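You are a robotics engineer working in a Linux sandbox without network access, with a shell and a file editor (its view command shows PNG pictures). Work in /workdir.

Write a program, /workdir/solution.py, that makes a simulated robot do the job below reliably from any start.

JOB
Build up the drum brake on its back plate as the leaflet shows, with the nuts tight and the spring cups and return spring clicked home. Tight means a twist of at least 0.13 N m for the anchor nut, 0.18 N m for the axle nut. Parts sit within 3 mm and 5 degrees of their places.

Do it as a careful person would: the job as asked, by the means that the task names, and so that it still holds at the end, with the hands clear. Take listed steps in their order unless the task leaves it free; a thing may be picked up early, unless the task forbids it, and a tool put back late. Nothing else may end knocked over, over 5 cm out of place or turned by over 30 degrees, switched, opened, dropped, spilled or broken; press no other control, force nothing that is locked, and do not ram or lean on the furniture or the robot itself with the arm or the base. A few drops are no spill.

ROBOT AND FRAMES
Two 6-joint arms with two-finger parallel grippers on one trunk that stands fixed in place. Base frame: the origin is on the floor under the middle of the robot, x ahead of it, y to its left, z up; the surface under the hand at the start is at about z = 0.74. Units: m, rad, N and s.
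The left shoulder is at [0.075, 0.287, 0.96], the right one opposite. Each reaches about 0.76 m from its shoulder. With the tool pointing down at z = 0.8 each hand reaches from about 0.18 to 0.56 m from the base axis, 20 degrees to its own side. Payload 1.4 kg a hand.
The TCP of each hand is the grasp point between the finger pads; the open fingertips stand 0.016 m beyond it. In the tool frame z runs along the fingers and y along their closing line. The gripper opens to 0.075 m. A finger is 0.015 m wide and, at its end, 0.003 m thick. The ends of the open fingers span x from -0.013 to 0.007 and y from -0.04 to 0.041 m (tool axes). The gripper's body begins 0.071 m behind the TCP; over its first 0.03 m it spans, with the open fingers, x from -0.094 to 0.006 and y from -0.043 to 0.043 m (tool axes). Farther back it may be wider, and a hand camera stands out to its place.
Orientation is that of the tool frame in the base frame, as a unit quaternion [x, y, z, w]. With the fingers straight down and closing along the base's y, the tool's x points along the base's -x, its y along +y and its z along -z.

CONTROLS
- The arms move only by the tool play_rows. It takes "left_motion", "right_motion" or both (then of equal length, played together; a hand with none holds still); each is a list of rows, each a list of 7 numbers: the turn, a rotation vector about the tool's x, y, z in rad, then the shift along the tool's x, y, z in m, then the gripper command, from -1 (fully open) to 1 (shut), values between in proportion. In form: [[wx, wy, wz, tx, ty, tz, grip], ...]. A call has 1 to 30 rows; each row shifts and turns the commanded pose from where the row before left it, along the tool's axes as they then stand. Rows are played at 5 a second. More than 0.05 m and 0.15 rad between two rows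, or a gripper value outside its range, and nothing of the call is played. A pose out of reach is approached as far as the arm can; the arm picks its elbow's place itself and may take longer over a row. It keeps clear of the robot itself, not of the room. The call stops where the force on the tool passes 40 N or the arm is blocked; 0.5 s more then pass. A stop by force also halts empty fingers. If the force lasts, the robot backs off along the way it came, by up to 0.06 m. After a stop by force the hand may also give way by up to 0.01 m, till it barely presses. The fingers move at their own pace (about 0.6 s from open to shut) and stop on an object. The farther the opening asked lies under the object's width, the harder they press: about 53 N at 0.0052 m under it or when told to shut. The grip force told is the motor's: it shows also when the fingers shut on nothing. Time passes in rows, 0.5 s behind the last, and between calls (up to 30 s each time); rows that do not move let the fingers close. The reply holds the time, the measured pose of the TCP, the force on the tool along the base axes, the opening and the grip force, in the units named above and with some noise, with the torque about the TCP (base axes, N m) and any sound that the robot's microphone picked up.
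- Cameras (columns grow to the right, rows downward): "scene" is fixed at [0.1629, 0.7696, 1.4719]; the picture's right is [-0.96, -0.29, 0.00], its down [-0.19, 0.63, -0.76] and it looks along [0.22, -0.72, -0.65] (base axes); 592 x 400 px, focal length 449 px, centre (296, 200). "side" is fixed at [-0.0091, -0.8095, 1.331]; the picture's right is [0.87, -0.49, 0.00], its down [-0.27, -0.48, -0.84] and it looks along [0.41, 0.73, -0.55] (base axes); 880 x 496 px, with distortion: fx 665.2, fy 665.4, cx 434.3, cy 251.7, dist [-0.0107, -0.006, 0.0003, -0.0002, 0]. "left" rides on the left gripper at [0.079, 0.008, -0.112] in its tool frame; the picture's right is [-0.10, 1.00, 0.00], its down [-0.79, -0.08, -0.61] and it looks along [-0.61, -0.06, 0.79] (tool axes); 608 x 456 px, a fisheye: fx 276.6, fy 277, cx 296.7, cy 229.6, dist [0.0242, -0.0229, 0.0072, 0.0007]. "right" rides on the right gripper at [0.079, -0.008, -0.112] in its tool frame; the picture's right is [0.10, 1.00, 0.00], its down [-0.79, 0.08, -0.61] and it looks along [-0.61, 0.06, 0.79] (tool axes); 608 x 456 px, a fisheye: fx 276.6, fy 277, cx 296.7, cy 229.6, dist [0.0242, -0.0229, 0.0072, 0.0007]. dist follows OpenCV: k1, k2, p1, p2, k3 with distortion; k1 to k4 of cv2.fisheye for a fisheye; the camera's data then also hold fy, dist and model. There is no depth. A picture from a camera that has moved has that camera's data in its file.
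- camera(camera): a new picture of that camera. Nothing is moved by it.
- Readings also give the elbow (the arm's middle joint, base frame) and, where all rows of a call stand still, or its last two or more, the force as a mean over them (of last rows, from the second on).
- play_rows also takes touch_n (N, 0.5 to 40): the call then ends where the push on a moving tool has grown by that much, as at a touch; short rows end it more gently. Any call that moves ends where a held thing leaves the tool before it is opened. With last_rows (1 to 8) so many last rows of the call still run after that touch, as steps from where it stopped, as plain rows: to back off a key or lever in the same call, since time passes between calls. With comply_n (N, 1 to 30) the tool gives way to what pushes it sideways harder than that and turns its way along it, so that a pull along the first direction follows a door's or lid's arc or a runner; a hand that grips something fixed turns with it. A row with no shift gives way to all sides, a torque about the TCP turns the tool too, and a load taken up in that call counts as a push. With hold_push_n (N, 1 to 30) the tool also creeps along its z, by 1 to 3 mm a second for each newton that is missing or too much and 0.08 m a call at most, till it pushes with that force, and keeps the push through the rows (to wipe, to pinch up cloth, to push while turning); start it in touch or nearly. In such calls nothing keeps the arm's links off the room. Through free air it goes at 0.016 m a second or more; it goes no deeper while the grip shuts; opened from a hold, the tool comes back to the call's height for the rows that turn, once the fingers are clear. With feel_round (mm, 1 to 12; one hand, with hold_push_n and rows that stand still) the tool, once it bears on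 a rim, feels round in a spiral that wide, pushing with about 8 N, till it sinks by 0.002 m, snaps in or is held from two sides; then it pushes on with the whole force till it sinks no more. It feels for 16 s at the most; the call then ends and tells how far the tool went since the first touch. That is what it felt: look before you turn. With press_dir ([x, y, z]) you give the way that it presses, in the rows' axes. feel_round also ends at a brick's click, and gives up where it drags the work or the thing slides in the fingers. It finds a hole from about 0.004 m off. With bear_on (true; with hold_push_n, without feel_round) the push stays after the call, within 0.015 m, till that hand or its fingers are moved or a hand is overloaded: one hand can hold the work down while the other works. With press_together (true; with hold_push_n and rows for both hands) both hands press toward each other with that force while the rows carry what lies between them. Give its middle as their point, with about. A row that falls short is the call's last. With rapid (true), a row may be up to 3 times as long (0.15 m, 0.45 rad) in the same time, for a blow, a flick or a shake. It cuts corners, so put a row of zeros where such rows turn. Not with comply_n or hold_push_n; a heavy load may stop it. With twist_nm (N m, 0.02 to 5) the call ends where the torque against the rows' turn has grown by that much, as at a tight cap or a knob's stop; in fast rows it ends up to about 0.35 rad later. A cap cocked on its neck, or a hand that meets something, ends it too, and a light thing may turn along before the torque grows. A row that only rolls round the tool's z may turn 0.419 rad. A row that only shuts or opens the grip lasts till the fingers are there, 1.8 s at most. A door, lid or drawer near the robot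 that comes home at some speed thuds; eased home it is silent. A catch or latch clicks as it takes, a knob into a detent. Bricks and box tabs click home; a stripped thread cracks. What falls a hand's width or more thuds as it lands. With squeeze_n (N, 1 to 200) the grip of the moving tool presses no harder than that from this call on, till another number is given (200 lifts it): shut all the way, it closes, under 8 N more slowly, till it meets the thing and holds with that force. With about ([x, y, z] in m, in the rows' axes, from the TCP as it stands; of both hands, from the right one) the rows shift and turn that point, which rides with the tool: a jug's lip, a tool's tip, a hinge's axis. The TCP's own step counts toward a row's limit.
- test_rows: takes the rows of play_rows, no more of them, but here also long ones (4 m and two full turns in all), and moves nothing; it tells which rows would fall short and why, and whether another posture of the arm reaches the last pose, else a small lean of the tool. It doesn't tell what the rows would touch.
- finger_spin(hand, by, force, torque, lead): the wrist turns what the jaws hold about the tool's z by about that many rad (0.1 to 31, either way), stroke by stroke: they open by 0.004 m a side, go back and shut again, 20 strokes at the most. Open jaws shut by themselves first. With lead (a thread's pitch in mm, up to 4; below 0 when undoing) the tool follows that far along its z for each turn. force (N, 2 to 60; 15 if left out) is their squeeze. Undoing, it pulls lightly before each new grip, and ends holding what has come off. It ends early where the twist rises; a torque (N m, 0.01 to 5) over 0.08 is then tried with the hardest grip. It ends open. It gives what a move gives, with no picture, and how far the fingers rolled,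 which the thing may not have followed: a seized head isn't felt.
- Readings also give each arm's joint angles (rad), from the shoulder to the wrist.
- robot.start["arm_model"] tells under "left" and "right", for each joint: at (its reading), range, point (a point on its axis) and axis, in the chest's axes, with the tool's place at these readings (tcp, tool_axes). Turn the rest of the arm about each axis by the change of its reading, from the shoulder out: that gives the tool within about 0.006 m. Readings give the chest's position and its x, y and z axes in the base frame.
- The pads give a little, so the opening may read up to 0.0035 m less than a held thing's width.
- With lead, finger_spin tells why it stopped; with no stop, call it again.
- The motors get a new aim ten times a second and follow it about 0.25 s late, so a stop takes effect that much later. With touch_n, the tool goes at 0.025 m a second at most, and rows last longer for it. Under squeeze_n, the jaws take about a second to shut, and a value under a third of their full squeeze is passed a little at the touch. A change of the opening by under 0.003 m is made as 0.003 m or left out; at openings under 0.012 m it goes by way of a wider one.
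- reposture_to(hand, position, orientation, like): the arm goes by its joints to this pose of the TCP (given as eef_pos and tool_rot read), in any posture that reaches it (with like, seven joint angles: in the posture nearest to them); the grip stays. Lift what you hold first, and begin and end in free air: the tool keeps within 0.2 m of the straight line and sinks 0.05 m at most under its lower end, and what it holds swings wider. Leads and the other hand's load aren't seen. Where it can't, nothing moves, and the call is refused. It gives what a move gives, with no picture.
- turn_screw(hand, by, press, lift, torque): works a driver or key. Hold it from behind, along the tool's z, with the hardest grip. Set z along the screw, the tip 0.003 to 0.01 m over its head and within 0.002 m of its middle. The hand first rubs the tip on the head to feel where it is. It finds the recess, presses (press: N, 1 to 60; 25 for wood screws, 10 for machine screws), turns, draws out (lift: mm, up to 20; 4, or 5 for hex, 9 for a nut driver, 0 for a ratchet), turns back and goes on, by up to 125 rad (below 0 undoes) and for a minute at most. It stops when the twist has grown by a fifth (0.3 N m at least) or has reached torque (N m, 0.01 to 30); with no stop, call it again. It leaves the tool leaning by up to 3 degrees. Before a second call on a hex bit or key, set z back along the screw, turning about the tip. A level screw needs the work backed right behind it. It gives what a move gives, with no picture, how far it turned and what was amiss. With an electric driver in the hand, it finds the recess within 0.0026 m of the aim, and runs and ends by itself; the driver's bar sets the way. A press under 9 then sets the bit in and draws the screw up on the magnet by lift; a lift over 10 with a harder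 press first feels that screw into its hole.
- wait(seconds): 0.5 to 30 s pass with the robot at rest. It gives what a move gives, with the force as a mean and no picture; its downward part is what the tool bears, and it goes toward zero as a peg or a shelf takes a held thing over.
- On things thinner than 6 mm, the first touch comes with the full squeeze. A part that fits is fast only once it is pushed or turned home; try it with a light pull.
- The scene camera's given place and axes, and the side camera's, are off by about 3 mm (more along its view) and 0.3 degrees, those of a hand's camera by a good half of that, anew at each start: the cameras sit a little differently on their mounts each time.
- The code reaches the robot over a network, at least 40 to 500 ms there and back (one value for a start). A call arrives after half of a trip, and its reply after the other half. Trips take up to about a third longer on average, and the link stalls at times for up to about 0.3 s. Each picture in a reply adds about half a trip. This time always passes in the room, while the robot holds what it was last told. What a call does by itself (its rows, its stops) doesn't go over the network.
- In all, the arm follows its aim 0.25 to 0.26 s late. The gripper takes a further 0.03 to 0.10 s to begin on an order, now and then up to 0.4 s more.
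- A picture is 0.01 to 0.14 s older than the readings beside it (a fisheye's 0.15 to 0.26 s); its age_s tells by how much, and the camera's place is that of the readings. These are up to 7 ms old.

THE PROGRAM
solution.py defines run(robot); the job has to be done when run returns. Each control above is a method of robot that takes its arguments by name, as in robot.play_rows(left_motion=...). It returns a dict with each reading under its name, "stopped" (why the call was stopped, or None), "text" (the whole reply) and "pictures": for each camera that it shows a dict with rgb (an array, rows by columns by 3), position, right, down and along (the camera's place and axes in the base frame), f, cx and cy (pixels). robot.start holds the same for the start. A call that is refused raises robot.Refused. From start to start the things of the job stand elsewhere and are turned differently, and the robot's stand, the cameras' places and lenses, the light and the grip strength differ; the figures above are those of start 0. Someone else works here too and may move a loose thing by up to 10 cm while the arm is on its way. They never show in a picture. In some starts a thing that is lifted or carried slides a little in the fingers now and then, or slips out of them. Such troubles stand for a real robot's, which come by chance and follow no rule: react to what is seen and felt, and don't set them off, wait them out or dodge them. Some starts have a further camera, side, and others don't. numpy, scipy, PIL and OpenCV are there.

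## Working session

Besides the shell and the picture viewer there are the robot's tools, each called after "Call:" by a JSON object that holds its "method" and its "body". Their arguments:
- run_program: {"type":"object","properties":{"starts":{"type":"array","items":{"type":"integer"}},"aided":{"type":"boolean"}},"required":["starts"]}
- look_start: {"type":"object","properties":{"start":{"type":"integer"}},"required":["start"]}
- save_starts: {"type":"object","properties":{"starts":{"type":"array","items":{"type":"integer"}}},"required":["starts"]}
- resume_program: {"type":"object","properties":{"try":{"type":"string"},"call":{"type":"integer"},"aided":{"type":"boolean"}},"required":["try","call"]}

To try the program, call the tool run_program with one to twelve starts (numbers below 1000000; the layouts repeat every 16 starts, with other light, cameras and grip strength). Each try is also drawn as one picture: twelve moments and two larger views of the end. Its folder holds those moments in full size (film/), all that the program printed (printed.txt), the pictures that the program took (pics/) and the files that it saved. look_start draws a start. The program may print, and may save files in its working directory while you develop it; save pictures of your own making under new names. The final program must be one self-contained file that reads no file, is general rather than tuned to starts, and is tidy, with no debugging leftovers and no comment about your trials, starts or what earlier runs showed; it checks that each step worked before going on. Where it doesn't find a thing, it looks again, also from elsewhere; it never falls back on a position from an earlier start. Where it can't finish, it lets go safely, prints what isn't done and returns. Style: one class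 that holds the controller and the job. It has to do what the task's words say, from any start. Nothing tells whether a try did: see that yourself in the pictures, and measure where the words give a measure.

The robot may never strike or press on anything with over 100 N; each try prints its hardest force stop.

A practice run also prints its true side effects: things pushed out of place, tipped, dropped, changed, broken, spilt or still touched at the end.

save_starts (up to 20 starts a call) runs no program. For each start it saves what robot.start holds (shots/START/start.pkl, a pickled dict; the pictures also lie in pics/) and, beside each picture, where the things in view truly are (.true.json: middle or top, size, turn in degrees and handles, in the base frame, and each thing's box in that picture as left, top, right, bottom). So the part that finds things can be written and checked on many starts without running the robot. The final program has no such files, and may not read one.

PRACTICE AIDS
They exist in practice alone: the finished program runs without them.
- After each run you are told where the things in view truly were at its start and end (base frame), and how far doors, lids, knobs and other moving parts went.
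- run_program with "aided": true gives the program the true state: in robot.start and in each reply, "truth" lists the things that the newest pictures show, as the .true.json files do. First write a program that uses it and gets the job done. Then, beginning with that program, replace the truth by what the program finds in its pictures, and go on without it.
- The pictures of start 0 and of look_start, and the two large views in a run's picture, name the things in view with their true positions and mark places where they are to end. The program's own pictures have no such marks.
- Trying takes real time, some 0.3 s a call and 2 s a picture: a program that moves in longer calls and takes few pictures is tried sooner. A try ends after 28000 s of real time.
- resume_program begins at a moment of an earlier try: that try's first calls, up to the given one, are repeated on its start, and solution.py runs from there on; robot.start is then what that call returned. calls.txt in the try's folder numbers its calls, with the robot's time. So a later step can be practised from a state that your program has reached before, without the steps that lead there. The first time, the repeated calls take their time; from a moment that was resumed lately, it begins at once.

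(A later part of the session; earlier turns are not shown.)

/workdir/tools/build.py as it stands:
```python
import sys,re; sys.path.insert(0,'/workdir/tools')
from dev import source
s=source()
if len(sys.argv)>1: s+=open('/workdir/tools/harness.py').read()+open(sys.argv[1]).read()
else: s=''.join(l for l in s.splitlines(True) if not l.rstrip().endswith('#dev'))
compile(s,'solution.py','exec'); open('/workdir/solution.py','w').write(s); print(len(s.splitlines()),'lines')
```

```bash
cd /workdir; cat tools/fake.py; cat src/85_fasten.py; head -c 1500 tmp/d36.txt; for d in runs/0*start*; do n=${d##*start}; if [ $((n%16)) -eq 4 ]; then echo $d $(grep -h "RESULT 18" $d/log.txt 2>/dev/null); fi; done
```

```text
# kinematic stand-in robot that checks row limits; pictures come from a saved start
import sys; sys.path.insert(0,'/workdir/tools')
from dev import *; import base
class Fake:
    class Refused(Exception): pass
    def __init__(s,n):
        s.start=pickle.load(open('/workdir/shots/%d/start.pkl'%n,'rb')); s.t=0; s.n=n
        s.P={h:[np.array(s.start[h+'_eef_pos']),base.Rot.from_quat(s.start[h+'_tool_rot']).as_matrix(),.075] for h in('left','right')}
    def play_rows(s,**kw):
        for h in s.P:
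            rows=kw.get(h+'_motion',[]); assert len(rows)<=30
            for r in rows:
                r=np.array(r); assert np.linalg.norm(r[:3])<.15 and np.linalg.norm(r[3:6])<.05,r
                p,R,_=s.P[h]; s.P[h]=[p+R@r[3:6],R@base.Rot.from_rotvec(r[:3]).as_matrix(),(1-r[6])/2*.075]; assert base.ik(h,*s.P[h][:2]) is not None,s.P[h]
        s.t+=max(len(kw.get(h+'_motion',[])) for h in s.P)*.2+.8
        out=dict(stopped=None,text='',time_s=s.t)
        for h,(p,R,w) in s.P.items(): out.update({h+'_eef_pos':p,h+'_tool_rot':base.Rot.from_matrix(R).as_quat(),h+'_grip_width':w,h+'_contact_force':[0,0,0],h+'_wrist_torque':[0,0,0],h+'_finger_force':0})
        return out
    def camera(s,camera): return dict(text='',pictures=s.start['pictures'],truth=json.load(open('/workdir/shots/%d/pics/000_%s.true.json'%(s.n,camera))))
if __name__=='__main__':
    g={}; exec(open('/workdir/solution.py').read(),g); os.makedirs('/workdir/tmp/fake',exist_ok=True); os.chdir('/workdir/tmp/fake')
    g['Dev'].sight_plate=lambda *a,**k:None; g['Dev'].calibrate_arms=lambda *a:None
    g['run'](Fake(int(sys.argv[1])))

    # ------------------------------------------------------------------ nuts and clips

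    def spanner(self, nut, headings, tilt, rise=0.0):
        """The tool poses that pinch a nut near its top."""
        turns = self.tool_turn(np.asarray(headings), tilt)
        return self.frames(nut.pose[:3, 3] + UP * (nut.shape.high[2] - 2.5 * MM + rise) - turns @ PAD, turns)

    def swings(self, place):
        """The hands, tilts and ranges of heading, whole flats wide, with which a nut can be turned: unlike ones, the easiest first."""
        nut, bodies, options = self.body(place.kind, place.pose), self.obstacles(), []
        opening = PINCHES[place.kind][0][2] * MM + SPANNER_PLAY
        levels = ((-3 * MM, [self.plate]), (6 * MM, bodies), (place.levels[0] + 0.012, bodies))
        for hand in self.hands:
            headings = np.arctan2(*(place.pose[:3, 3] - hand.shoulder)[1::-1]) + np.arange(-120, 121, 5) * DEG
            for tilt in TILTS[TILTS > -10 * DEG]:
                strains = np.max([self.strain(hand, self.spanner(nut, headings, tilt, rise), opening, near) for rise, near in levels], axis=0)
                for flats in (1, 2, 3):
                    worst = np.lib.stride_tricks.sliding_window_view(strains, 12 * flats + 1).max(1)
                    options += [Record(hand=hand, tilt=tilt, end=end, span=flats * 60 * DEG, opening=opening, cost=cost + 1.5 / flats)
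                                for end, cost in zip(headings, worst) if np.isfinite(cost)]
        while options:
            best = min(options, key=lambda option: option.cost)
            yield best
            options = [option for option in options if option.hand is not best.hand or abs(option.tilt - best.tilt) > 12 * DEG
                       or abs(option.end + option.span / 2 - best.end - best.span / 2) > 28 * DEG]

    def sight_nut(self, hand, nut):
        """Finds how a nut's flats stand."""
        view, fits = self.locate(hand), []
        for turn in (0, 20, -20):
            fit = self.body(nut.kind, nut.pose @ self.frame(turn=UP * turn * DEG))
            self.refine(fit, [view], 0.4 * MM, 2 * MM, 0, 0.1, (2, 1.2, 0.8), self.obstacles())
            fits.append((fit.score - 0.03 * bool(turn), fit))
        merit, fit = max(fits, key=lambda entry: entry[0])
        self.note("nut", np.array([f[0] for f in fits]), (fit.pose - nut.pose)[:3, 3] / MM, nut.left / MM, (self.heading(fit.pose) - self.heading(nut.pose)) / DEG)  #dev
        self.tr(self.middle(nut))  #dev
        if merit > 0.15:
            nut.pose = self.frame(nut.pose[:3, 3], UP * self.heading(fit.pose))

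    def swing_back(self, swing, nut):
        """Takes the open fingers round over a nut to the far end of their swing, and down beside its flats."""
        hand, top = swing.hand, swing.end + swing.span + 8 * DEG
        now, start = swing.end + self.swing_left(swing), top - (top - self.heading(nut.pose) + np.pi / 2) % (60 * DEG)
        headings = np.r_[now, np.linspace(now, start, int(abs(start - now) / (7 * DEG)) + 2), start]
        poses = [*self.spanner(nut, headings, swing.tilt, 6 * MM), *(self.spanner(nut, start, swing.tilt, rise) for rise in (3 * MM, 0))]
        self.settle(hand, poses[-1], 3 * MM, self.led(hand, self.solve(hand, np.array(poses))))

    def swing_left(self, swing):
        """How far the hand can still turn before its swing ends."""
        return (self.heading(self.tool_pose(swing.hand)) - swing.end + np.pi / 2) % (2 * np.pi) - np.pi / 2

    def stroke(self, swing, nut, pace):
        """Turns a lightly gripped nut on, by a pace per row, until the swing ends or the twist rises; tells if it rose."""
        hand, left = swing.hand, self.swing_left(swing)
        headings = swing.end + np.r_[np.linspace(left, 0, int(abs(left) / pace) + 2)[1:], 0]
        joints = self.solve(hand, self.spanner(nut, headings, swing.tilt))
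        rows = self.led(hand, joints) + [self.strain_for(hand, row, PAD, -UP * 2) for row in joints]
        ran = self.play((hand, rows), twist_nm=0.15, squeeze_n=SPANNER_SQUEEZE)
        self.note("stroke", pace / DEG, left / DEG, self.swing_left(swing) / DEG, hand.width / MM, (self.carry(self.tool_pose(hand), PAD) - nut.pose[:3, 3]) / MM, np.array(self.reply[hand.name + "_wrist_torque"]), np.array(self.reply[hand.name + "_contact_force"]))  #dev
        return not ran or self.swing_left(swing) > 2.5 * DEG

    def turn_on(self, swing, nut, place):
        """Grips a nut and turns it through one swing, slowly near its seat; tells whether it has stopped turning."""
        hand, left, firm = swing.hand, self.swing_left(swing), False
        far, flats = nut.left - THREAD_PITCH * left / (2 * np.pi) > 0.4 * MM, swing.opening - SPANNER_PLAY
        self.set_opening(hand, 0, squeeze_n=SPANNER_SQUEEZE)
        self.note("spanner", hand.width / MM, (self.carry(self.tool_pose(hand), PAD) - nut.pose[:3, 3]) / MM)  #dev
        nut.misses = 0 if flats - 4 * MM < hand.width < 1.16 * flats + 1.5 * MM else nut.misses + 1
        for _ in range(0 if nut.misses else 5):
            if not self.stroke(swing, nut, (7 if far else 2.5) * DEG):
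                break
            firm = self.stands_firm(hand, place.kind)
            if firm or self.swing_left(swing) < 10 * DEG:
                break
        if not nut.misses:
            nut.left -= THREAD_PITCH * (left - self.swing_left(swing)) / (2 * np.pi)
            nut.pose = self.frame(place.pose[:3, 3] + UP * max(nut.left, 0), UP * (self.heading(self.tool_pose(hand)) + np.pi / 2))
        self.relax(hand)
        self.set_opening(hand, swing.opening, squeeze_n=200)
        return firm

    def stands_firm(self, hand, kind):
        """Twists a gripped nut with its proof torque, a few times over; tells whether it has stopped giving way."""
        torque = PROOF_TORQUE[kind]
        for _ in range(4):
            before, joints = self.tool_pose(hand), hand.joints
            self.work(hand, [joints + self.strain_for(hand, joints, PAD, -UP, -torque * share) for share in (0.4, 0.7, 1, 1, 1, 1, 1, 1)],
                      1.0, squeeze_n=200)
            turned = -self.twist(self.tool_pose(hand) @ self.inverse(before))[5]
            self.note("proof", turned / DEG, hand.width / MM, np.array(self.reply[hand.name + "_wrist_torque"]))  #dev
            if turned < 0.4 * DEG:
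                return hand.width > PINCHES[kind][0][2] * MM - 3 * MM
        return False

    def run_down(self, swing, nut, place):
        """Turns a nut on, swing by swing, until it stops turning; tells whether it has."""
        hand, firm = swing.hand, False
        self.note("swing", hand.name, swing.tilt / DEG, swing.end / DEG, swing.span / DEG, swing.cost)  #dev
        self.park(self.other(hand))
        self.open_to(hand, swing.opening)
        for count in range(int(24 * np.pi / swing.span)):
            if count == 0 or nut.misses:
                self.travel(hand, self.spanner(nut, swing.end + swing.span, swing.tilt, 0.014))
            if count % round(2 * np.pi / swing.span) == 0 or nut.misses:
                self.sight_nut(hand, nut)
            self.swing_back(swing, nut)
            firm = self.turn_on(swing, nut, place)
            if firm or nut.misses and nut.misses % 2 == 0:
                break
        self.note("ran down", firm, nut.left / MM)  #dev
        self.rise(hand, 0.045)
        return firm

    def screw(self, nut, place):
        """Runs a nut that sits on its pin down the thread; tells whether it is tight.

        Where it stops turning before the thread's length is run down, or the fingers miss it, it is tried again from other sides."""
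        nut.left, nut.misses, firm = THREAD_LENGTH, 0, False
        nut.pose = self.frame(place.pose[:3, 3] + UP * nut.left, UP * self.heading(nut.pose))
        for count, swing in enumerate(islice(self.swings(place), 6)):
            firm = self.run_down(swing, nut, place)
            if firm and nut.left < (0.15 + 0.15 * count) * THREAD_PITCH or nut.misses > 3 and nut.left > THREAD_LENGTH / 2:
                break
        return firm and nut.left < THREAD_PITCH

    def click_home(self, hand, place):
        """Presses the held clip down, each time harder, until it is heard to snap, and eases off; tells whether it has snapped."""
        def press(spot, forces):
            self.work(hand, [self.pushing(hand, place, spot, push=-UP * force) for force in forces], 0.8)
            self.note("press", max(forces), self.offset(hand, place) / MM, self.snapped)  #dev

        here = self.offset(hand, place) * [1, 1, 0]
        press(here, (4, 5, 6, 7, 7, 7))
        for force in CLICK_FORCES:
            if not self.snapped and self.holding(hand) and self.offset(hand, place)[2] < place.levels[0] - 2.5 * MM:
                press(here, np.r_[np.linspace(7, force, 9)[1:], np.full(6, force), np.linspace(force, 5, 6)[1:], 5, 5])
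        if self.holding(hand):
            press(self.offset(hand, place), (3, 2, 2, 2))
        return self.snapped
anchor bush True 58 3; anchor bush True 56 2; cam bush True 99 5; left shoe True 74 2; right shoe True 72 2; sq True camshaft True 97 8; sq True roller True 141 52; sq True roller True 136 56; link True 62 2; anchor nut True 577 3; anchor nut True 569 3; steady spring True 64 2; steady spring True 63 2; cup True 68 1; cup True 67 2; sq True return spring True 112 15; hub True 85 3; washer True 59 2; Traceback (most recent call last):
  File "/workdir/tools/dry.py", line 43, in <module>
    s.note('=====',i,p.kind); t=s.reply['time_s']; t0=time.process_time(); ok=s.mount(p); ok and p.kind in g["ROUND_THE_CAM"] and print("sq",s.square_cam(),end=" "); print(p.kind,ok,round(s.reply['time_s']-t),round(time.process_time()-t0),end='; ',flush=True)
                                                                              ~~~~~~~^^^
  File "<string>", line 2700, in mount
  File "<string>", line 2675, in secure
  File "<string>", line 2440, in screw
  File "<string>", line 2425, in run_down
  File "<string>", line 2365, in swing_back
  File "<string>", line 866, in settle
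  File "<string>", line 834, in play
  File "<string>", line 2757, in f
  File "/workdir/tools/fake.py", line 14, in play_rows
    p,R,_=s.P[h]; s.P[h]=[p+R@r[3:6],R@base.Rot.from_rotvec(r[:3]).as_matrix(),(1-r[6])/2*.075]; assert base.ik(h,*s.P[h][:2]) is not None,s.P[h]
                                                                                                        ^^^^^^^^^^^^^^^^^^^^^^^^^^^^^^^^^^
Asserruns/005_start4
runs/007_start4
runs/009_start4
runs/015_start4
runs/017_start36
runs/018_start52 318 887 1757 RESULT 18 axle nut False
runs/019_start52
runs/020_start68
runs/021_start84
runs/022_start84
runs/023_start84
runs/024_start84
runs/025_start84
runs/026_start100 1635 4640 5867 RESULT 18 axle nut True 515
```

```bash
cd /workdir; grep -h " swing " runs/026_start100/log.txt; ls tmp/fake | head; grep -h " swing " tmp/fake/log.txt; cat tools/base.py | head -60; cat src/30_arm.py
```

```text
558 1579 2011 swing right 25 -31.9 120 0.83
691 1957 2377 swing right 40 -31.9 120 0.935
718 2040 2473 swing left 48.8 -97 120 1.03
765 2170 2618 swing right 15 -36.7 120 0.797
1491 4201 5136 swing right 60 -37.6 120 1.17
ck1.pkl
ck106.pkl
ck130.pkl
ck158.pkl
ck186.pkl
ck224.pkl
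ck247.pkl
ck285.pkl
ck310.pkl
ck321.pkl
308 851 136 swing right 25 -31.9 120 0.832
518 1427 139 swing right 15 -36.7 120 0.802
906 2516 168 swing right 60 -37.6 120 1.35
import numpy as np, pickle, time
from scipy.spatial.transform import Rotation as Rot
np.set_printoptions(precision=4,suppress=True,linewidth=200)
DOWN=np.array([[-1,0,0],[0,1,0],[0,0,-1.]])
def rz(a): return Rot.from_euler('z',a).as_matrix()
def ry(a): return Rot.from_euler('y',a).as_matrix()
def rx(a): return Rot.from_euler('x',a).as_matrix()
class B:
    def __init__(s,robot):
        s.r=robot; s.last=robot.start; s.cmd={h:s.pose(h) for h in('left','right')}; s.g={'left':-1,'right':-1}; s.log=[]
    def pose(s,h): return np.array(s.last[h+'_eef_pos']),Rot.from_quat(s.last[h+'_tool_rot']).as_matrix()
    def rows(s,h,p,R,step=0.03,turn=0.12,n=None):
        p0,R0=s.cmd[h]; w=Rot.from_matrix(R0.T@R).as_rotvec()
        if n is None: n=max(1,int(np.ceil(max(np.linalg.norm(p-p0)/step,np.linalg.norm(w)/turn))))
        out=[]; Rk=R0
        for k in range(n):
            out.append([*(w/n),*(Rk.T@(p-p0)/n),s.g[h]]); Rk=Rk@Rot.from_rotvec(w/n).as_matrix()
        return [[float(v) for v in r] for r in out]
    def go(s,h,p,R,step=0.03,turn=0.12,hold=0,quiet=False,**kw):
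        p=np.array(p,float); rows=s.rows(h,p,R,step,turn)+[[0,0,0,0,0,0,s.g[h]]]*hold
        for i in range(0,len(rows),30):
            s.last=s.r.play_rows(**{h+'_motion':rows[i:i+30]},**kw)
        s.cmd[h]=(p,R); pm,Rm=s.pose(h)
        if not quiet: print(h,'t',s.last['time_s'],'cmd',p,'err mm',(pm-p)*1e3,'deg',np.degrees(Rot.from_matrix(Rm@R.T).as_rotvec()),'F',s.last[h+'_contact_force'],s.last['stopped'],list(s.last.get('pictures',{})))
        return s.last
    def cam(s,c):
        r=s.r.camera(camera=c); return r
SIDE={'left':-1,'right':1}
LO=np.array([-2.583,-1.535,0.035,-1.535,0.035,-2.059]); HI=np.array([3.019,2.059,3.054,1.535,3.106,2.059])
def fk(h,q,links=False):
    s=SIDE[h]; Y=rz(s*q[0]); a3=q[1]+q[2]-np.pi/2; a4=a3+q[3]-np.pi/2
    p2=np.array([0.06,-0.3*s,0.96])+Y@[0.02,0,0]; p3=p2+Y@ry(q[1])@[0,0,0.264]; p4=p3+Y@ry(a3)@[0.245,0,0.06]; p5=p4+Y@ry(a4)@[0,0,-0.074]
    R=Y@ry(a4)@rx(-s*(q[4]-np.pi/2))@rz(-s*q[5])@DOWN; p=p5+R@[0.044,0,0.1663]
    return (p,R,[p2,p3,p4,p5]) if links else (p,R)
def ik(h,p,R):
    s=SIDE[h]; w=p-R@[0.044,0,0.1663]-[0.06,-0.3*s,0.96]; yaw=np.arctan2(w[1],w[0])
    a4,b,c=Rot.from_matrix(rz(-yaw)@R@DOWN).as_euler('YXZ')
    r=np.hypot(w[0],w[1])-0.02+0.074*np.sin(a4); z=w[2]+0.074*np.cos(a4)
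    L1,L2=0.264,np.hypot(0.245,0.06); d=np.hypot(r,z); cs=(d*d-L1*L1-L2*L2)/(2*L1*L2)
    if abs(cs)>1: return None
    e=np.arccos(cs); q2=np.arctan2(r,z)-np.arctan2(L2*np.sin(e),L1+L2*np.cos(e)); q3=e+np.arctan2(0.06,0.245)
    q=np.array([s*yaw,q2,q3,a4-q2-q3+np.pi,np.pi/2-s*b,-s*c])
    return q if np.all(q>LO) and np.all(q<HI) else None
def jac(h,q):
    p,R=fk(h,q); J=np.zeros((6,6))
    for j in range(6):
        d=np.zeros(6); d[j]=1e-6; p1,R1=fk(h,q+d); J[:3,j]=(p1-p)/1e-6; J[3:,j]=Rot.from_matrix(R1@R.T).as_rotvec()/1e-6
    return J
    # ------------------------------------------------------------------ the arms

    @staticmethod
    def spin(axis, angles):
        """Rotation matrices about one coordinate axis."""
        i, j = (axis + 1) % 3, (axis + 2) % 3
        turn = np.zeros(np.shape(angles) + (3, 3))
        turn[..., axis, axis] = 1
        turn[..., i, i] = turn[..., j, j] = np.cos(angles)
        turn[..., j, i] = np.sin(angles)
        turn[..., i, j] = -np.sin(angles)
        return turn

    @staticmethod
    def frames(positions, turns):
        poses = np.zeros(np.broadcast_shapes(np.shape(positions)[:-1], turns.shape[:-2]) + (4, 4))
        poses[..., :3, :3], poses[..., :3, 3], poses[..., 3, 3] = turns, positions, 1
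        return poses

    def tool_turn(self, heading, tilt):
        """The tool's axes with the fingers leaning from straight down toward a heading, and closing level."""
        return self.spin(2, heading) @ self.spin(1, -np.asarray(tilt)) @ DOWN

    @staticmethod
    def heading(pose):
        return np.arctan2(-pose[..., 0, 1], pose[..., 1, 1])

    @staticmethod
    def tilt(pose):
        return np.arctan2(-pose[..., 2, 0], -pose[..., 2, 2])

    def linkage(self, hand, joints):
        """The tool's pose, the elbow and the two wrist points for joint angles."""
        q = np.moveaxis(joints, -1, 0)
        yaw = hand.base[:3, :3] @ self.spin(2, hand.side * q[0])
        forearm = yaw @ self.spin(1, q[1] + q[2] - np.pi / 2)
        wrist = yaw @ self.spin(1, q[1] + q[2] + q[3] - np.pi)
        elbow = hand.base[:3, 3] + yaw @ [0.02, 0, 0] + yaw @ self.spin(1, q[1]) @ [0, 0, 0.264]
        pitch_point = elbow + forearm @ [0.245, 0, 0.06]
        roll_point = pitch_point + wrist @ [0, 0, -0.074]
        turn = wrist @ self.spin(0, hand.side * (np.pi / 2 - q[4])) @ self.spin(2, -hand.side * q[5]) @ DOWN
        return self.frames(roll_point + turn @ WRIST_TO_TCP, turn), elbow, pitch_point, roll_point

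    def forward(self, hand, joints):
        return self.linkage(hand, joints)[0]

    def solve(self, hand, poses):
        """Joint angles for tool poses; a pose out of reach gives a stretched arm, which is past a limit."""
        poses = self.inverse(hand.base) @ poses
        wrist = poses[..., :3, 3] - poses[..., :3, :3] @ WRIST_TO_TCP
        yaw = np.arctan2(wrist[..., 1], wrist[..., 0])
        rest = self.spin(2, -yaw) @ poses[..., :3, :3] @ DOWN
        pitch = np.arctan2(rest[..., 0, 2], rest[..., 2, 2])
        lean = -np.arcsin(np.clip(rest[..., 1, 2], -1, 1))
        roll = np.arctan2(rest[..., 1, 0], rest[..., 1, 1])
        out = np.hypot(wrist[..., 0], wrist[..., 1]) - 0.02 + 0.074 * np.sin(pitch)
        up = wrist[..., 2] + 0.074 * np.cos(pitch)
        upper, fore = 0.264, np.hypot(0.245, 0.06)
        bend = np.arccos(np.clip((out ** 2 + up ** 2 - upper ** 2 - fore ** 2) / (2 * upper * fore), -1, 1))
        lift = np.arctan2(out, up) - np.arctan2(fore * np.sin(bend), upper + fore * np.cos(bend))
        elbow = bend + np.arctan2(0.06, 0.245)
        return np.stack([hand.side * yaw, lift, elbow, pitch - lift - elbow + np.pi, np.pi / 2 - hand.side * lean,
                         -hand.side * roll], -1)

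    def strain_for(self, hand, joints, point, force, torque=0.0):
        """How far the joints' commands must lead for a point of the tool to push with a force and twist about the upright."""
        here, moved = self.forward(hand, joints), self.forward(hand, joints + np.eye(6) * 1e-5)
        shifts, turns = (moved - here)[:, :3] @ np.r_[point, 1], moved[:, 1, :3] @ here[0, :3] - here[1, :3] @ here[0, :3]
        return (shifts @ force + turns * torque) / 1e-5 / STIFFNESS

    @staticmethod
    def slack(hand, joints):
        """How far, in rad, joint angles stay inside their limits, both truly and as they are read."""
        offsets = hand.model[:6]
        return np.minimum(joints - np.maximum(offsets, 0) - JOINT_LOW, JOINT_HIGH + np.minimum(offsets, 0) - joints).min(-1)

    @staticmethod
    def joint_error(model, joints, lag=0.0):
        """True minus read joint angles: offset, a share that grows with the angle, and backlash."""
        return model[:6] + model[6:12] * (joints - JOINT_MIDDLE) + model[12:18] * lag

    def set_model(self, hand, model):
        """Takes over an arm's errors: those of its joints, and a shift and tilt about the posture where it was trued."""
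        hand.model, hand.base = model, self.frame(hand.shoulder)
        home, bent = self.forward(hand, JOINT_HOME + [np.zeros(6), model[:6]])[:, :3, 3]
        hand.base = self.frame(home + model[18:21], (*model[21:], 0)) @ self.frame(hand.shoulder - bent)

    def true_joints(self, hand):
        return hand.joints + self.joint_error(hand.model, hand.joints, hand.lag) + hand.local

    def tool_pose(self, hand):
        return self.forward(hand, self.true_joints(hand))

    def aim_for(self, hand, joints):
        """The readings at which the arm truly has these joint angles."""
        return joints - self.joint_error(hand.model, joints - hand.model[:6]) - hand.local

    def make_hand(self, name):
        mount = self.frame(CAMERA_MOUNT[name][:3], CAMERA_MOUNT[name][3:])
        side = -8 * SIDE[name]
        balls = [(x, y, -77, 14) for x in np.linspace(-81, -8, 5) for y in (-30, -10, 10, 30)]
        balls += [(1, y, z, 4.5) for y in np.linspace(-39, 39, 9) for z in (-68, -86)]
        balls += [(x, y, -68, 4.5) for x in np.linspace(-90, -9, 9) for y in (-39, 39)]
        balls += [(-44, 0, z, 32) for z in (-105, -128, -150, -175)] + [(x, side, -124, 4.5) for x in np.linspace(-10, 70, 11)]
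        balls += [(87, side, -122, 14)] + [(87 + x, side + y, z - 122, 6) for x, z in ((11, -2), (2, 11)) for y in (-8, 8)]
        return Record(name=name, side=SIDE[name], shoulder=SHOULDER[name], base=self.frame(SHOULDER[name]),
                      balls=np.array(balls) * MM, given_mount=mount, mount=mount, model=np.zeros(len(ARM_MEAN)),
                      local=np.zeros(6), joints=None, command=None, lag=np.zeros(6),
                      opening=FULL_OPENING, width=FULL_OPENING, held=None, grip=None, grasp=None, planned=None, hold=0.0)

    def take_reply(self, reply, lost=()):
        """Keeps the readings of a reply; the hands in lost no longer know their commanded pose."""
        self.reply = reply
        self.listen(reply)
        for hand in self.hands:
            position, turn = reply[hand.name + "_eef_pos"], Rotation.from_quat(reply[hand.name + "_tool_rot"]).as_matrix()
            hand.joints = self.solve(hand, hand.base @ self.frame(position - hand.shoulder, turn))
            hand.width = reply[hand.name + "_grip_width"]
            if hand.command is None or any(hand is other for other in lost):
                hand.command = hand.joints
            hand.lag = np.clip((hand.command - hand.joints) / PLAY, -1, 1)

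    def listen(self, reply):
        """Notes whether a clip was last heard to snap home or to pop off."""
        for sound in re.findall(r"snap|click|pop", " ".join(re.findall(r"heard:.*", reply["text"]))):
            self.snapped = sound != "pop"
            self.note("HEARD", sound)  #dev

    def play(self, *tracks, **options):
        """Plays (hand, commanded joint angles per row) tracks together; tells whether they ran to their end."""
        tracks = [(hand, self.within_row_limits(hand, path)) for hand, path in tracks]
        count = max(len(path) for _, path in tracks)
        for first in range(0, count, 30):
            motions = {}
            for hand, path in tracks:
                path = np.array([hand.command] + [path[min(i, len(path) - 1)] for i in range(first, min(first + 30, count))])
                poses = self.forward(hand, path)
                steps = [self.twist(self.inverse(a) @ b) for a, b in zip(poses, poses[1:])]
                grip = 1 - 2 * hand.opening / FULL_OPENING
                motions[hand.name + "_motion"] = [np.r_[step[3:], step[:3], grip].round(7).tolist() for step in steps]
                hand.command = path[-1]
            reply = self.robot.play_rows(**motions, **options)
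            self.take_reply(reply, [hand for hand, _ in tracks if reply["stopped"]])
            if "out of reach" in reply["text"]: self.note("REACH", re.findall(r"out of reach.*", reply["text"])[0][40:150])  #dev
            if reply["stopped"]:
                self.note("stopped", reply["stopped"])  #dev
                self.stops += 1
                return False
        return True

    def spaced(self, hand, corners, pace=1.0):
        """Rows along straight joint moves through the corners, at a share of the top pace."""
        dense = np.vstack([corners[:1]] + [np.linspace(a, b, 21)[1:] for a, b in zip(corners, corners[1:])])
        poses = self.forward(hand, dense)
        shifts = np.linalg.norm(np.diff(poses[:, :3, 3], axis=0), axis=1) / 0.042
        turns = np.linalg.norm(np.diff(poses[:, :3, :3], axis=0), axis=(1, 2)) / np.sqrt(2) / 0.125
        bends = np.abs(np.diff(dense, axis=0)).max(1) / 0.16
        way = np.r_[0, np.cumsum(np.maximum.reduce([shifts, turns, bends]) / pace + 1e-9)]
        marks = np.linspace(0, way[-1], int(np.ceil(way[-1])) + 1)[1:]
        return np.stack([np.interp(marks, way, column) for column in dense.T], 1)

    @staticmethod
    def shaken(rows, first, last):
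        """The rows with a dither on top, whose size (in dead bands) goes from first to last, and a plain row to end."""
        beats = np.arange(len(rows)) // 2
        size = np.linspace(first, last, beats[-1] + 1)[beats] * (-1.0) ** beats
        return np.vstack([rows + size[:, None] * DITHER, rows[-1:]])

    def settle(self, hand, pose, tolerance=2.5 * MM, lead=None):
        """Goes to a pose in free air and shakes the friction out of the joints, again if it rests too far off."""
        goal = self.aim_for(hand, self.solve(hand, pose))
        lead = self.spaced(hand, [hand.command, goal], 0.5) if lead is None else lead
        for size in (1.45, 1.35, 1.35, 1.6):
            if not self.play((hand, np.vstack([lead, self.shaken(np.tile(goal, (14, 1)), size, 0.65)]))):
                return
            hand.command = goal + 0.6 * (hand.joints - goal)
            hand.lag, lead = (hand.command - hand.joints) / PLAY, goal[None]
            miss = self.carry(self.tool_pose(hand), PAD) - self.carry(pose, PAD)
            self.note("settle", hand.name, (hand.joints - goal) / DEG, miss / MM)  #dev
            if np.linalg.norm(miss * [1, 1, 0.7]) < tolerance:
                return

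    def set_opening(self, hand, opening, **options):
        hand.opening = float(np.clip(opening, 0, FULL_OPENING))
        self.play((hand, [hand.command]), **options)

    def finger_balls(self, opening):
        """Balls (x, y, z, radius) in the tool frame that fill the fingers."""
        balls = []
        for z in (14.5, 11.5, 8, 4, -1, -7, -14, -23, -34, -46, -57):
            low, high, thick = (np.interp(-z, -FINGER[:, 0], FINGER[:, k]) for k in (1, 2, 3))
            for x in np.linspace(low + thick / 2, min(high, 6) - thick / 2, int((high - low) / (thick * 0.7 + 1)) + 1):
                balls += [(x, side * (opening / MM + thick) / 2, z, thick / 2) for side in (1, -1)]
        return np.array(balls) * MM

    def look(self, hand):
        """A picture from a hand's camera, with the pose that the arm's model gives it and the gripper masked out."""
        reply = self.robot.camera(camera=hand.name)
        self.listen(reply)
        view = self.make_view(reply["pictures"][hand.name])
        view.hand, view.joints, view.lag, view.width = hand, hand.joints, hand.lag, hand.width
        view.pose = self.tool_pose(hand) @ hand.mount
        view.lit = view.free.copy()
        self.mask_gripper(view)
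        self.keep(view)  #dev
        return view

    def mask_gripper(self, view):
        back = self.inverse(view.hand.mount)
        corners = np.array([[(x, y, z) for x in (low, high) for y in (-0.5, thick)] for z, low, high, thick in FINGER]) * MM
        pieces = [(corners[k:k + 2].reshape(-1, 3) + [0, view.width / 2, 0]) * [1, side, 1]
                  for k in range(len(FINGER) - 1) for side in (1, -1)]
        grid = np.meshgrid(np.linspace(-0.095, 0.012, 5), np.linspace(-0.05, 0.05, 7), (-0.06, -0.2))
        mask = np.zeros_like(view.lit)
        for piece in (*pieces, np.stack(grid, -1).reshape(-1, 3)):
            pixels = self.lens_project(view.lens, self.carry(back, piece))
            cv2.fillPoly(mask, [cv2.convexHull(np.round(pixels).astype(np.int32))], 1)
        view.free, view.fields = view.lit & (1 - cv2.dilate(mask, np.ones((5, 5)))), None
```

```bash
cd /workdir; python tools/build.py exp/real.py; rm -rf tmp/src_bak6; cp -r src tmp/src_bak6; df -h /workdir | tail -1; du -sh runs; sed -n '/^class Dev/,$p' solution.py | head -80
```

```text
2814 lines
/dev/vda        252G  8.2G   74G  11% /
6.4G	runs
class Dev(BrakeBuilder):
    def __init__(s,robot):
        s.logf=open('log.txt','w'); s.t0=time.time(); s.kept=[]; BrakeBuilder.__init__(s,Proxy(robot,s))
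    def note(s,*a): s.logf.write('%d %.0f %.0f '%(s.robot.n,s.reply['time_s'],time.time()-s.t0)+' '.join(map(fmt,a))+'\n'); s.logf.flush()
    def keep(s,v):
        v.n=s.robot.n; h=v.hand
        s.kept.append(dict(n=v.n,hand=h.name,joints=v.joints,lag=v.lag,width=v.width,pose=v.pose.copy(),tag=getattr(s,'tag',None),held=h.held and h.held.kind,grip=h.grip,grasp=h.grasp,local=h.local,truth=s.robot.truth,mounted=[(b.kind,b.pose.copy()) for b in s.mounted],loose=[(b.kind,b.pose.copy(),b.seen) for b in s.loose]))
    def dump(s):
        pickle.dump(dict(kept=s.kept,boards=[(b.kind,b.pose) for b in s.boards],plate=s.plate.pose,hands={h.name:(h.model,h.mount) for h in s.hands},sightings=[{**vars(x),'hand':x.hand.name} for x in s.sightings]),open('state.pkl','wb'))
    def checkpoint(s,**extra):
        for p in s.loose+s.mounted+[h.held for h in s.hands if h.held]: p.__dict__.pop('views',None)
        class P(pickle.Pickler):
            def persistent_id(_,o): return next((k for k,v in s.shapes.items() if v is o),None) if isinstance(o,Record) else None
        P(open('ck%d.pkl'%s.robot.n,'wb')).dump(({k:v for k,v in vars(s).items() if k not in('robot','shapes','logf','t0','kept','reply','odd')},extra)); s.note('CHECKPOINT',s.robot.n,getattr(s,'tag',''))
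    def restore(s,run,n):
        class U(pickle.Unpickler):
            def persistent_load(_,k): return s.shapes[k]
        d,extra=U(open('/workdir/runs/%s/ck%d.pkl'%(run,n),'rb')).load(); vars(s).update(d); s.robot.n=n; s.take_reply(s.robot.start); return extra
    def tr(s,point,r=.03):
        T=[t for t in (s.things() or []) if np.linalg.norm(np.array(t['centre'])-point)<r] if s.robot.truth else []
        for t in T: s.note('  TRUE',t['name'],(np.array(t['centre'])-point)/MM,t.get('tilt'),t.get('yaw'))
    def things(s):
        t=s.robot.truth; return t['things'] if isinstance(t,dict) else t
def run(robot):
    job=Dev(robot)
    try: experiment(job)
    except Exception: job.note(traceback.format_exc()); print(traceback.format_exc()[-150:])
    job.note('end',job.reply['time_s'],time.process_time()); job.dump()
def LAYOUT(s):
    import re
    m=re.search(r'start(\d+)',os.getcwd())
    if m: return int(m.group(1))%16
    d=[np.linalg.norm([np.subtract(pickle.load(open('/workdir/shots/%d/start.pkl'%i,'rb'))[k],s.robot.start[k]) for k in('left_eef_pos','right_eef_pos')]) for i in range(16)]
    return int(np.argmin(d))
def experiment(s):
    mount,square=s.mount,s.square_cam
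    def m(p):
        if s.done==0: s.checkpoint()
        s.note('=====',s.done,p.kind); t=s.reply['time_s']; ok=mount(p); s.note('RESULT',s.done,p.kind,ok,s.reply['time_s']-t); s.checkpoint(); s.dump(); return ok
    def q():
        ok=square(); s.note('SQUARE',ok)
        if s.done==15 and s.plate.pose[0,3]>.585:
            cam=next(b for b in s.mounted if b.kind=='camshaft')
            for a in (-11,11):
                W=[w for w in s.cam_pushes(cam,a*DEG) if np.isfinite(w.strain)]; s.note('NUDGE',-a,len(W))
                if W: s.push_cam(cam,min(W,key=lambda w:w.strain).path,0); ok=square(); s.note('SQUARE',ok)
        return ok
    s.mount,s.square_cam=m,q; s.tag='survey'
    ck=s.checkpoint
    def c():
        keep={k:vars(s).pop(k) for k in ('mount','square_cam','checkpoint')}; ck(); vars(s).update(keep)
    s.checkpoint=c
    s.work_through()
```

```bash
cd /workdir; grep -n "truth" solution.py | head; sed -n '/^class Proxy/,/^class Dev/p' solution.py
```

```text
2754:    def __init__(s,r,job,first=0): s.r=r; s.n=first; s.job=job; s.start=r.start; s.Refused=r.Refused; s.truth=r.start.get('truth'); s.txt=open('replies.txt','w')
2757:            out=getattr(s.r,k)(**kw); s.n+=1; s.truth=out.get('truth') or s.truth
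2759:                s.txt.write('#%d %s %s\n%s\n'%(s.n,k,{a:(len(b) if isinstance(b,list) and len(b)!=3 else b) for a,b in kw.items()},'\n'.join(l for l in out['text'].split('\n') if not l.startswith(('left_','right_','chest','truth'))))); s.txt.flush()
2768:        s.kept.append(dict(n=v.n,hand=h.name,joints=v.joints,lag=v.lag,width=v.width,pose=v.pose.copy(),tag=getattr(s,'tag',None),held=h.held and h.held.kind,grip=h.grip,grasp=h.grasp,local=h.local,truth=s.robot.truth,mounted=[(b.kind,b.pose.copy()) for b in s.mounted],loose=[(b.kind,b.pose.copy(),b.seen) for b in s.loose]))
2781:        T=[t for t in (s.things() or []) if np.linalg.norm(np.array(t['centre'])-point)<r] if s.robot.truth else []
2784:        t=s.robot.truth; return t['things'] if isinstance(t,dict) else t
class Proxy:
    def __init__(s,r,job,first=0): s.r=r; s.n=first; s.job=job; s.start=r.start; s.Refused=r.Refused; s.truth=r.start.get('truth'); s.txt=open('replies.txt','w')
    def __getattr__(s,k):
        def f(**kw):
            out=getattr(s.r,k)(**kw); s.n+=1; s.truth=out.get('truth') or s.truth
            if k!='camera':
                s.txt.write('#%d %s %s\n%s\n'%(s.n,k,{a:(len(b) if isinstance(b,list) and len(b)!=3 else b) for a,b in kw.items()},'\n'.join(l for l in out['text'].split('\n') if not l.startswith(('left_','right_','chest','truth'))))); s.txt.flush()
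            return out
        return f
class Dev(BrakeBuilder):
```

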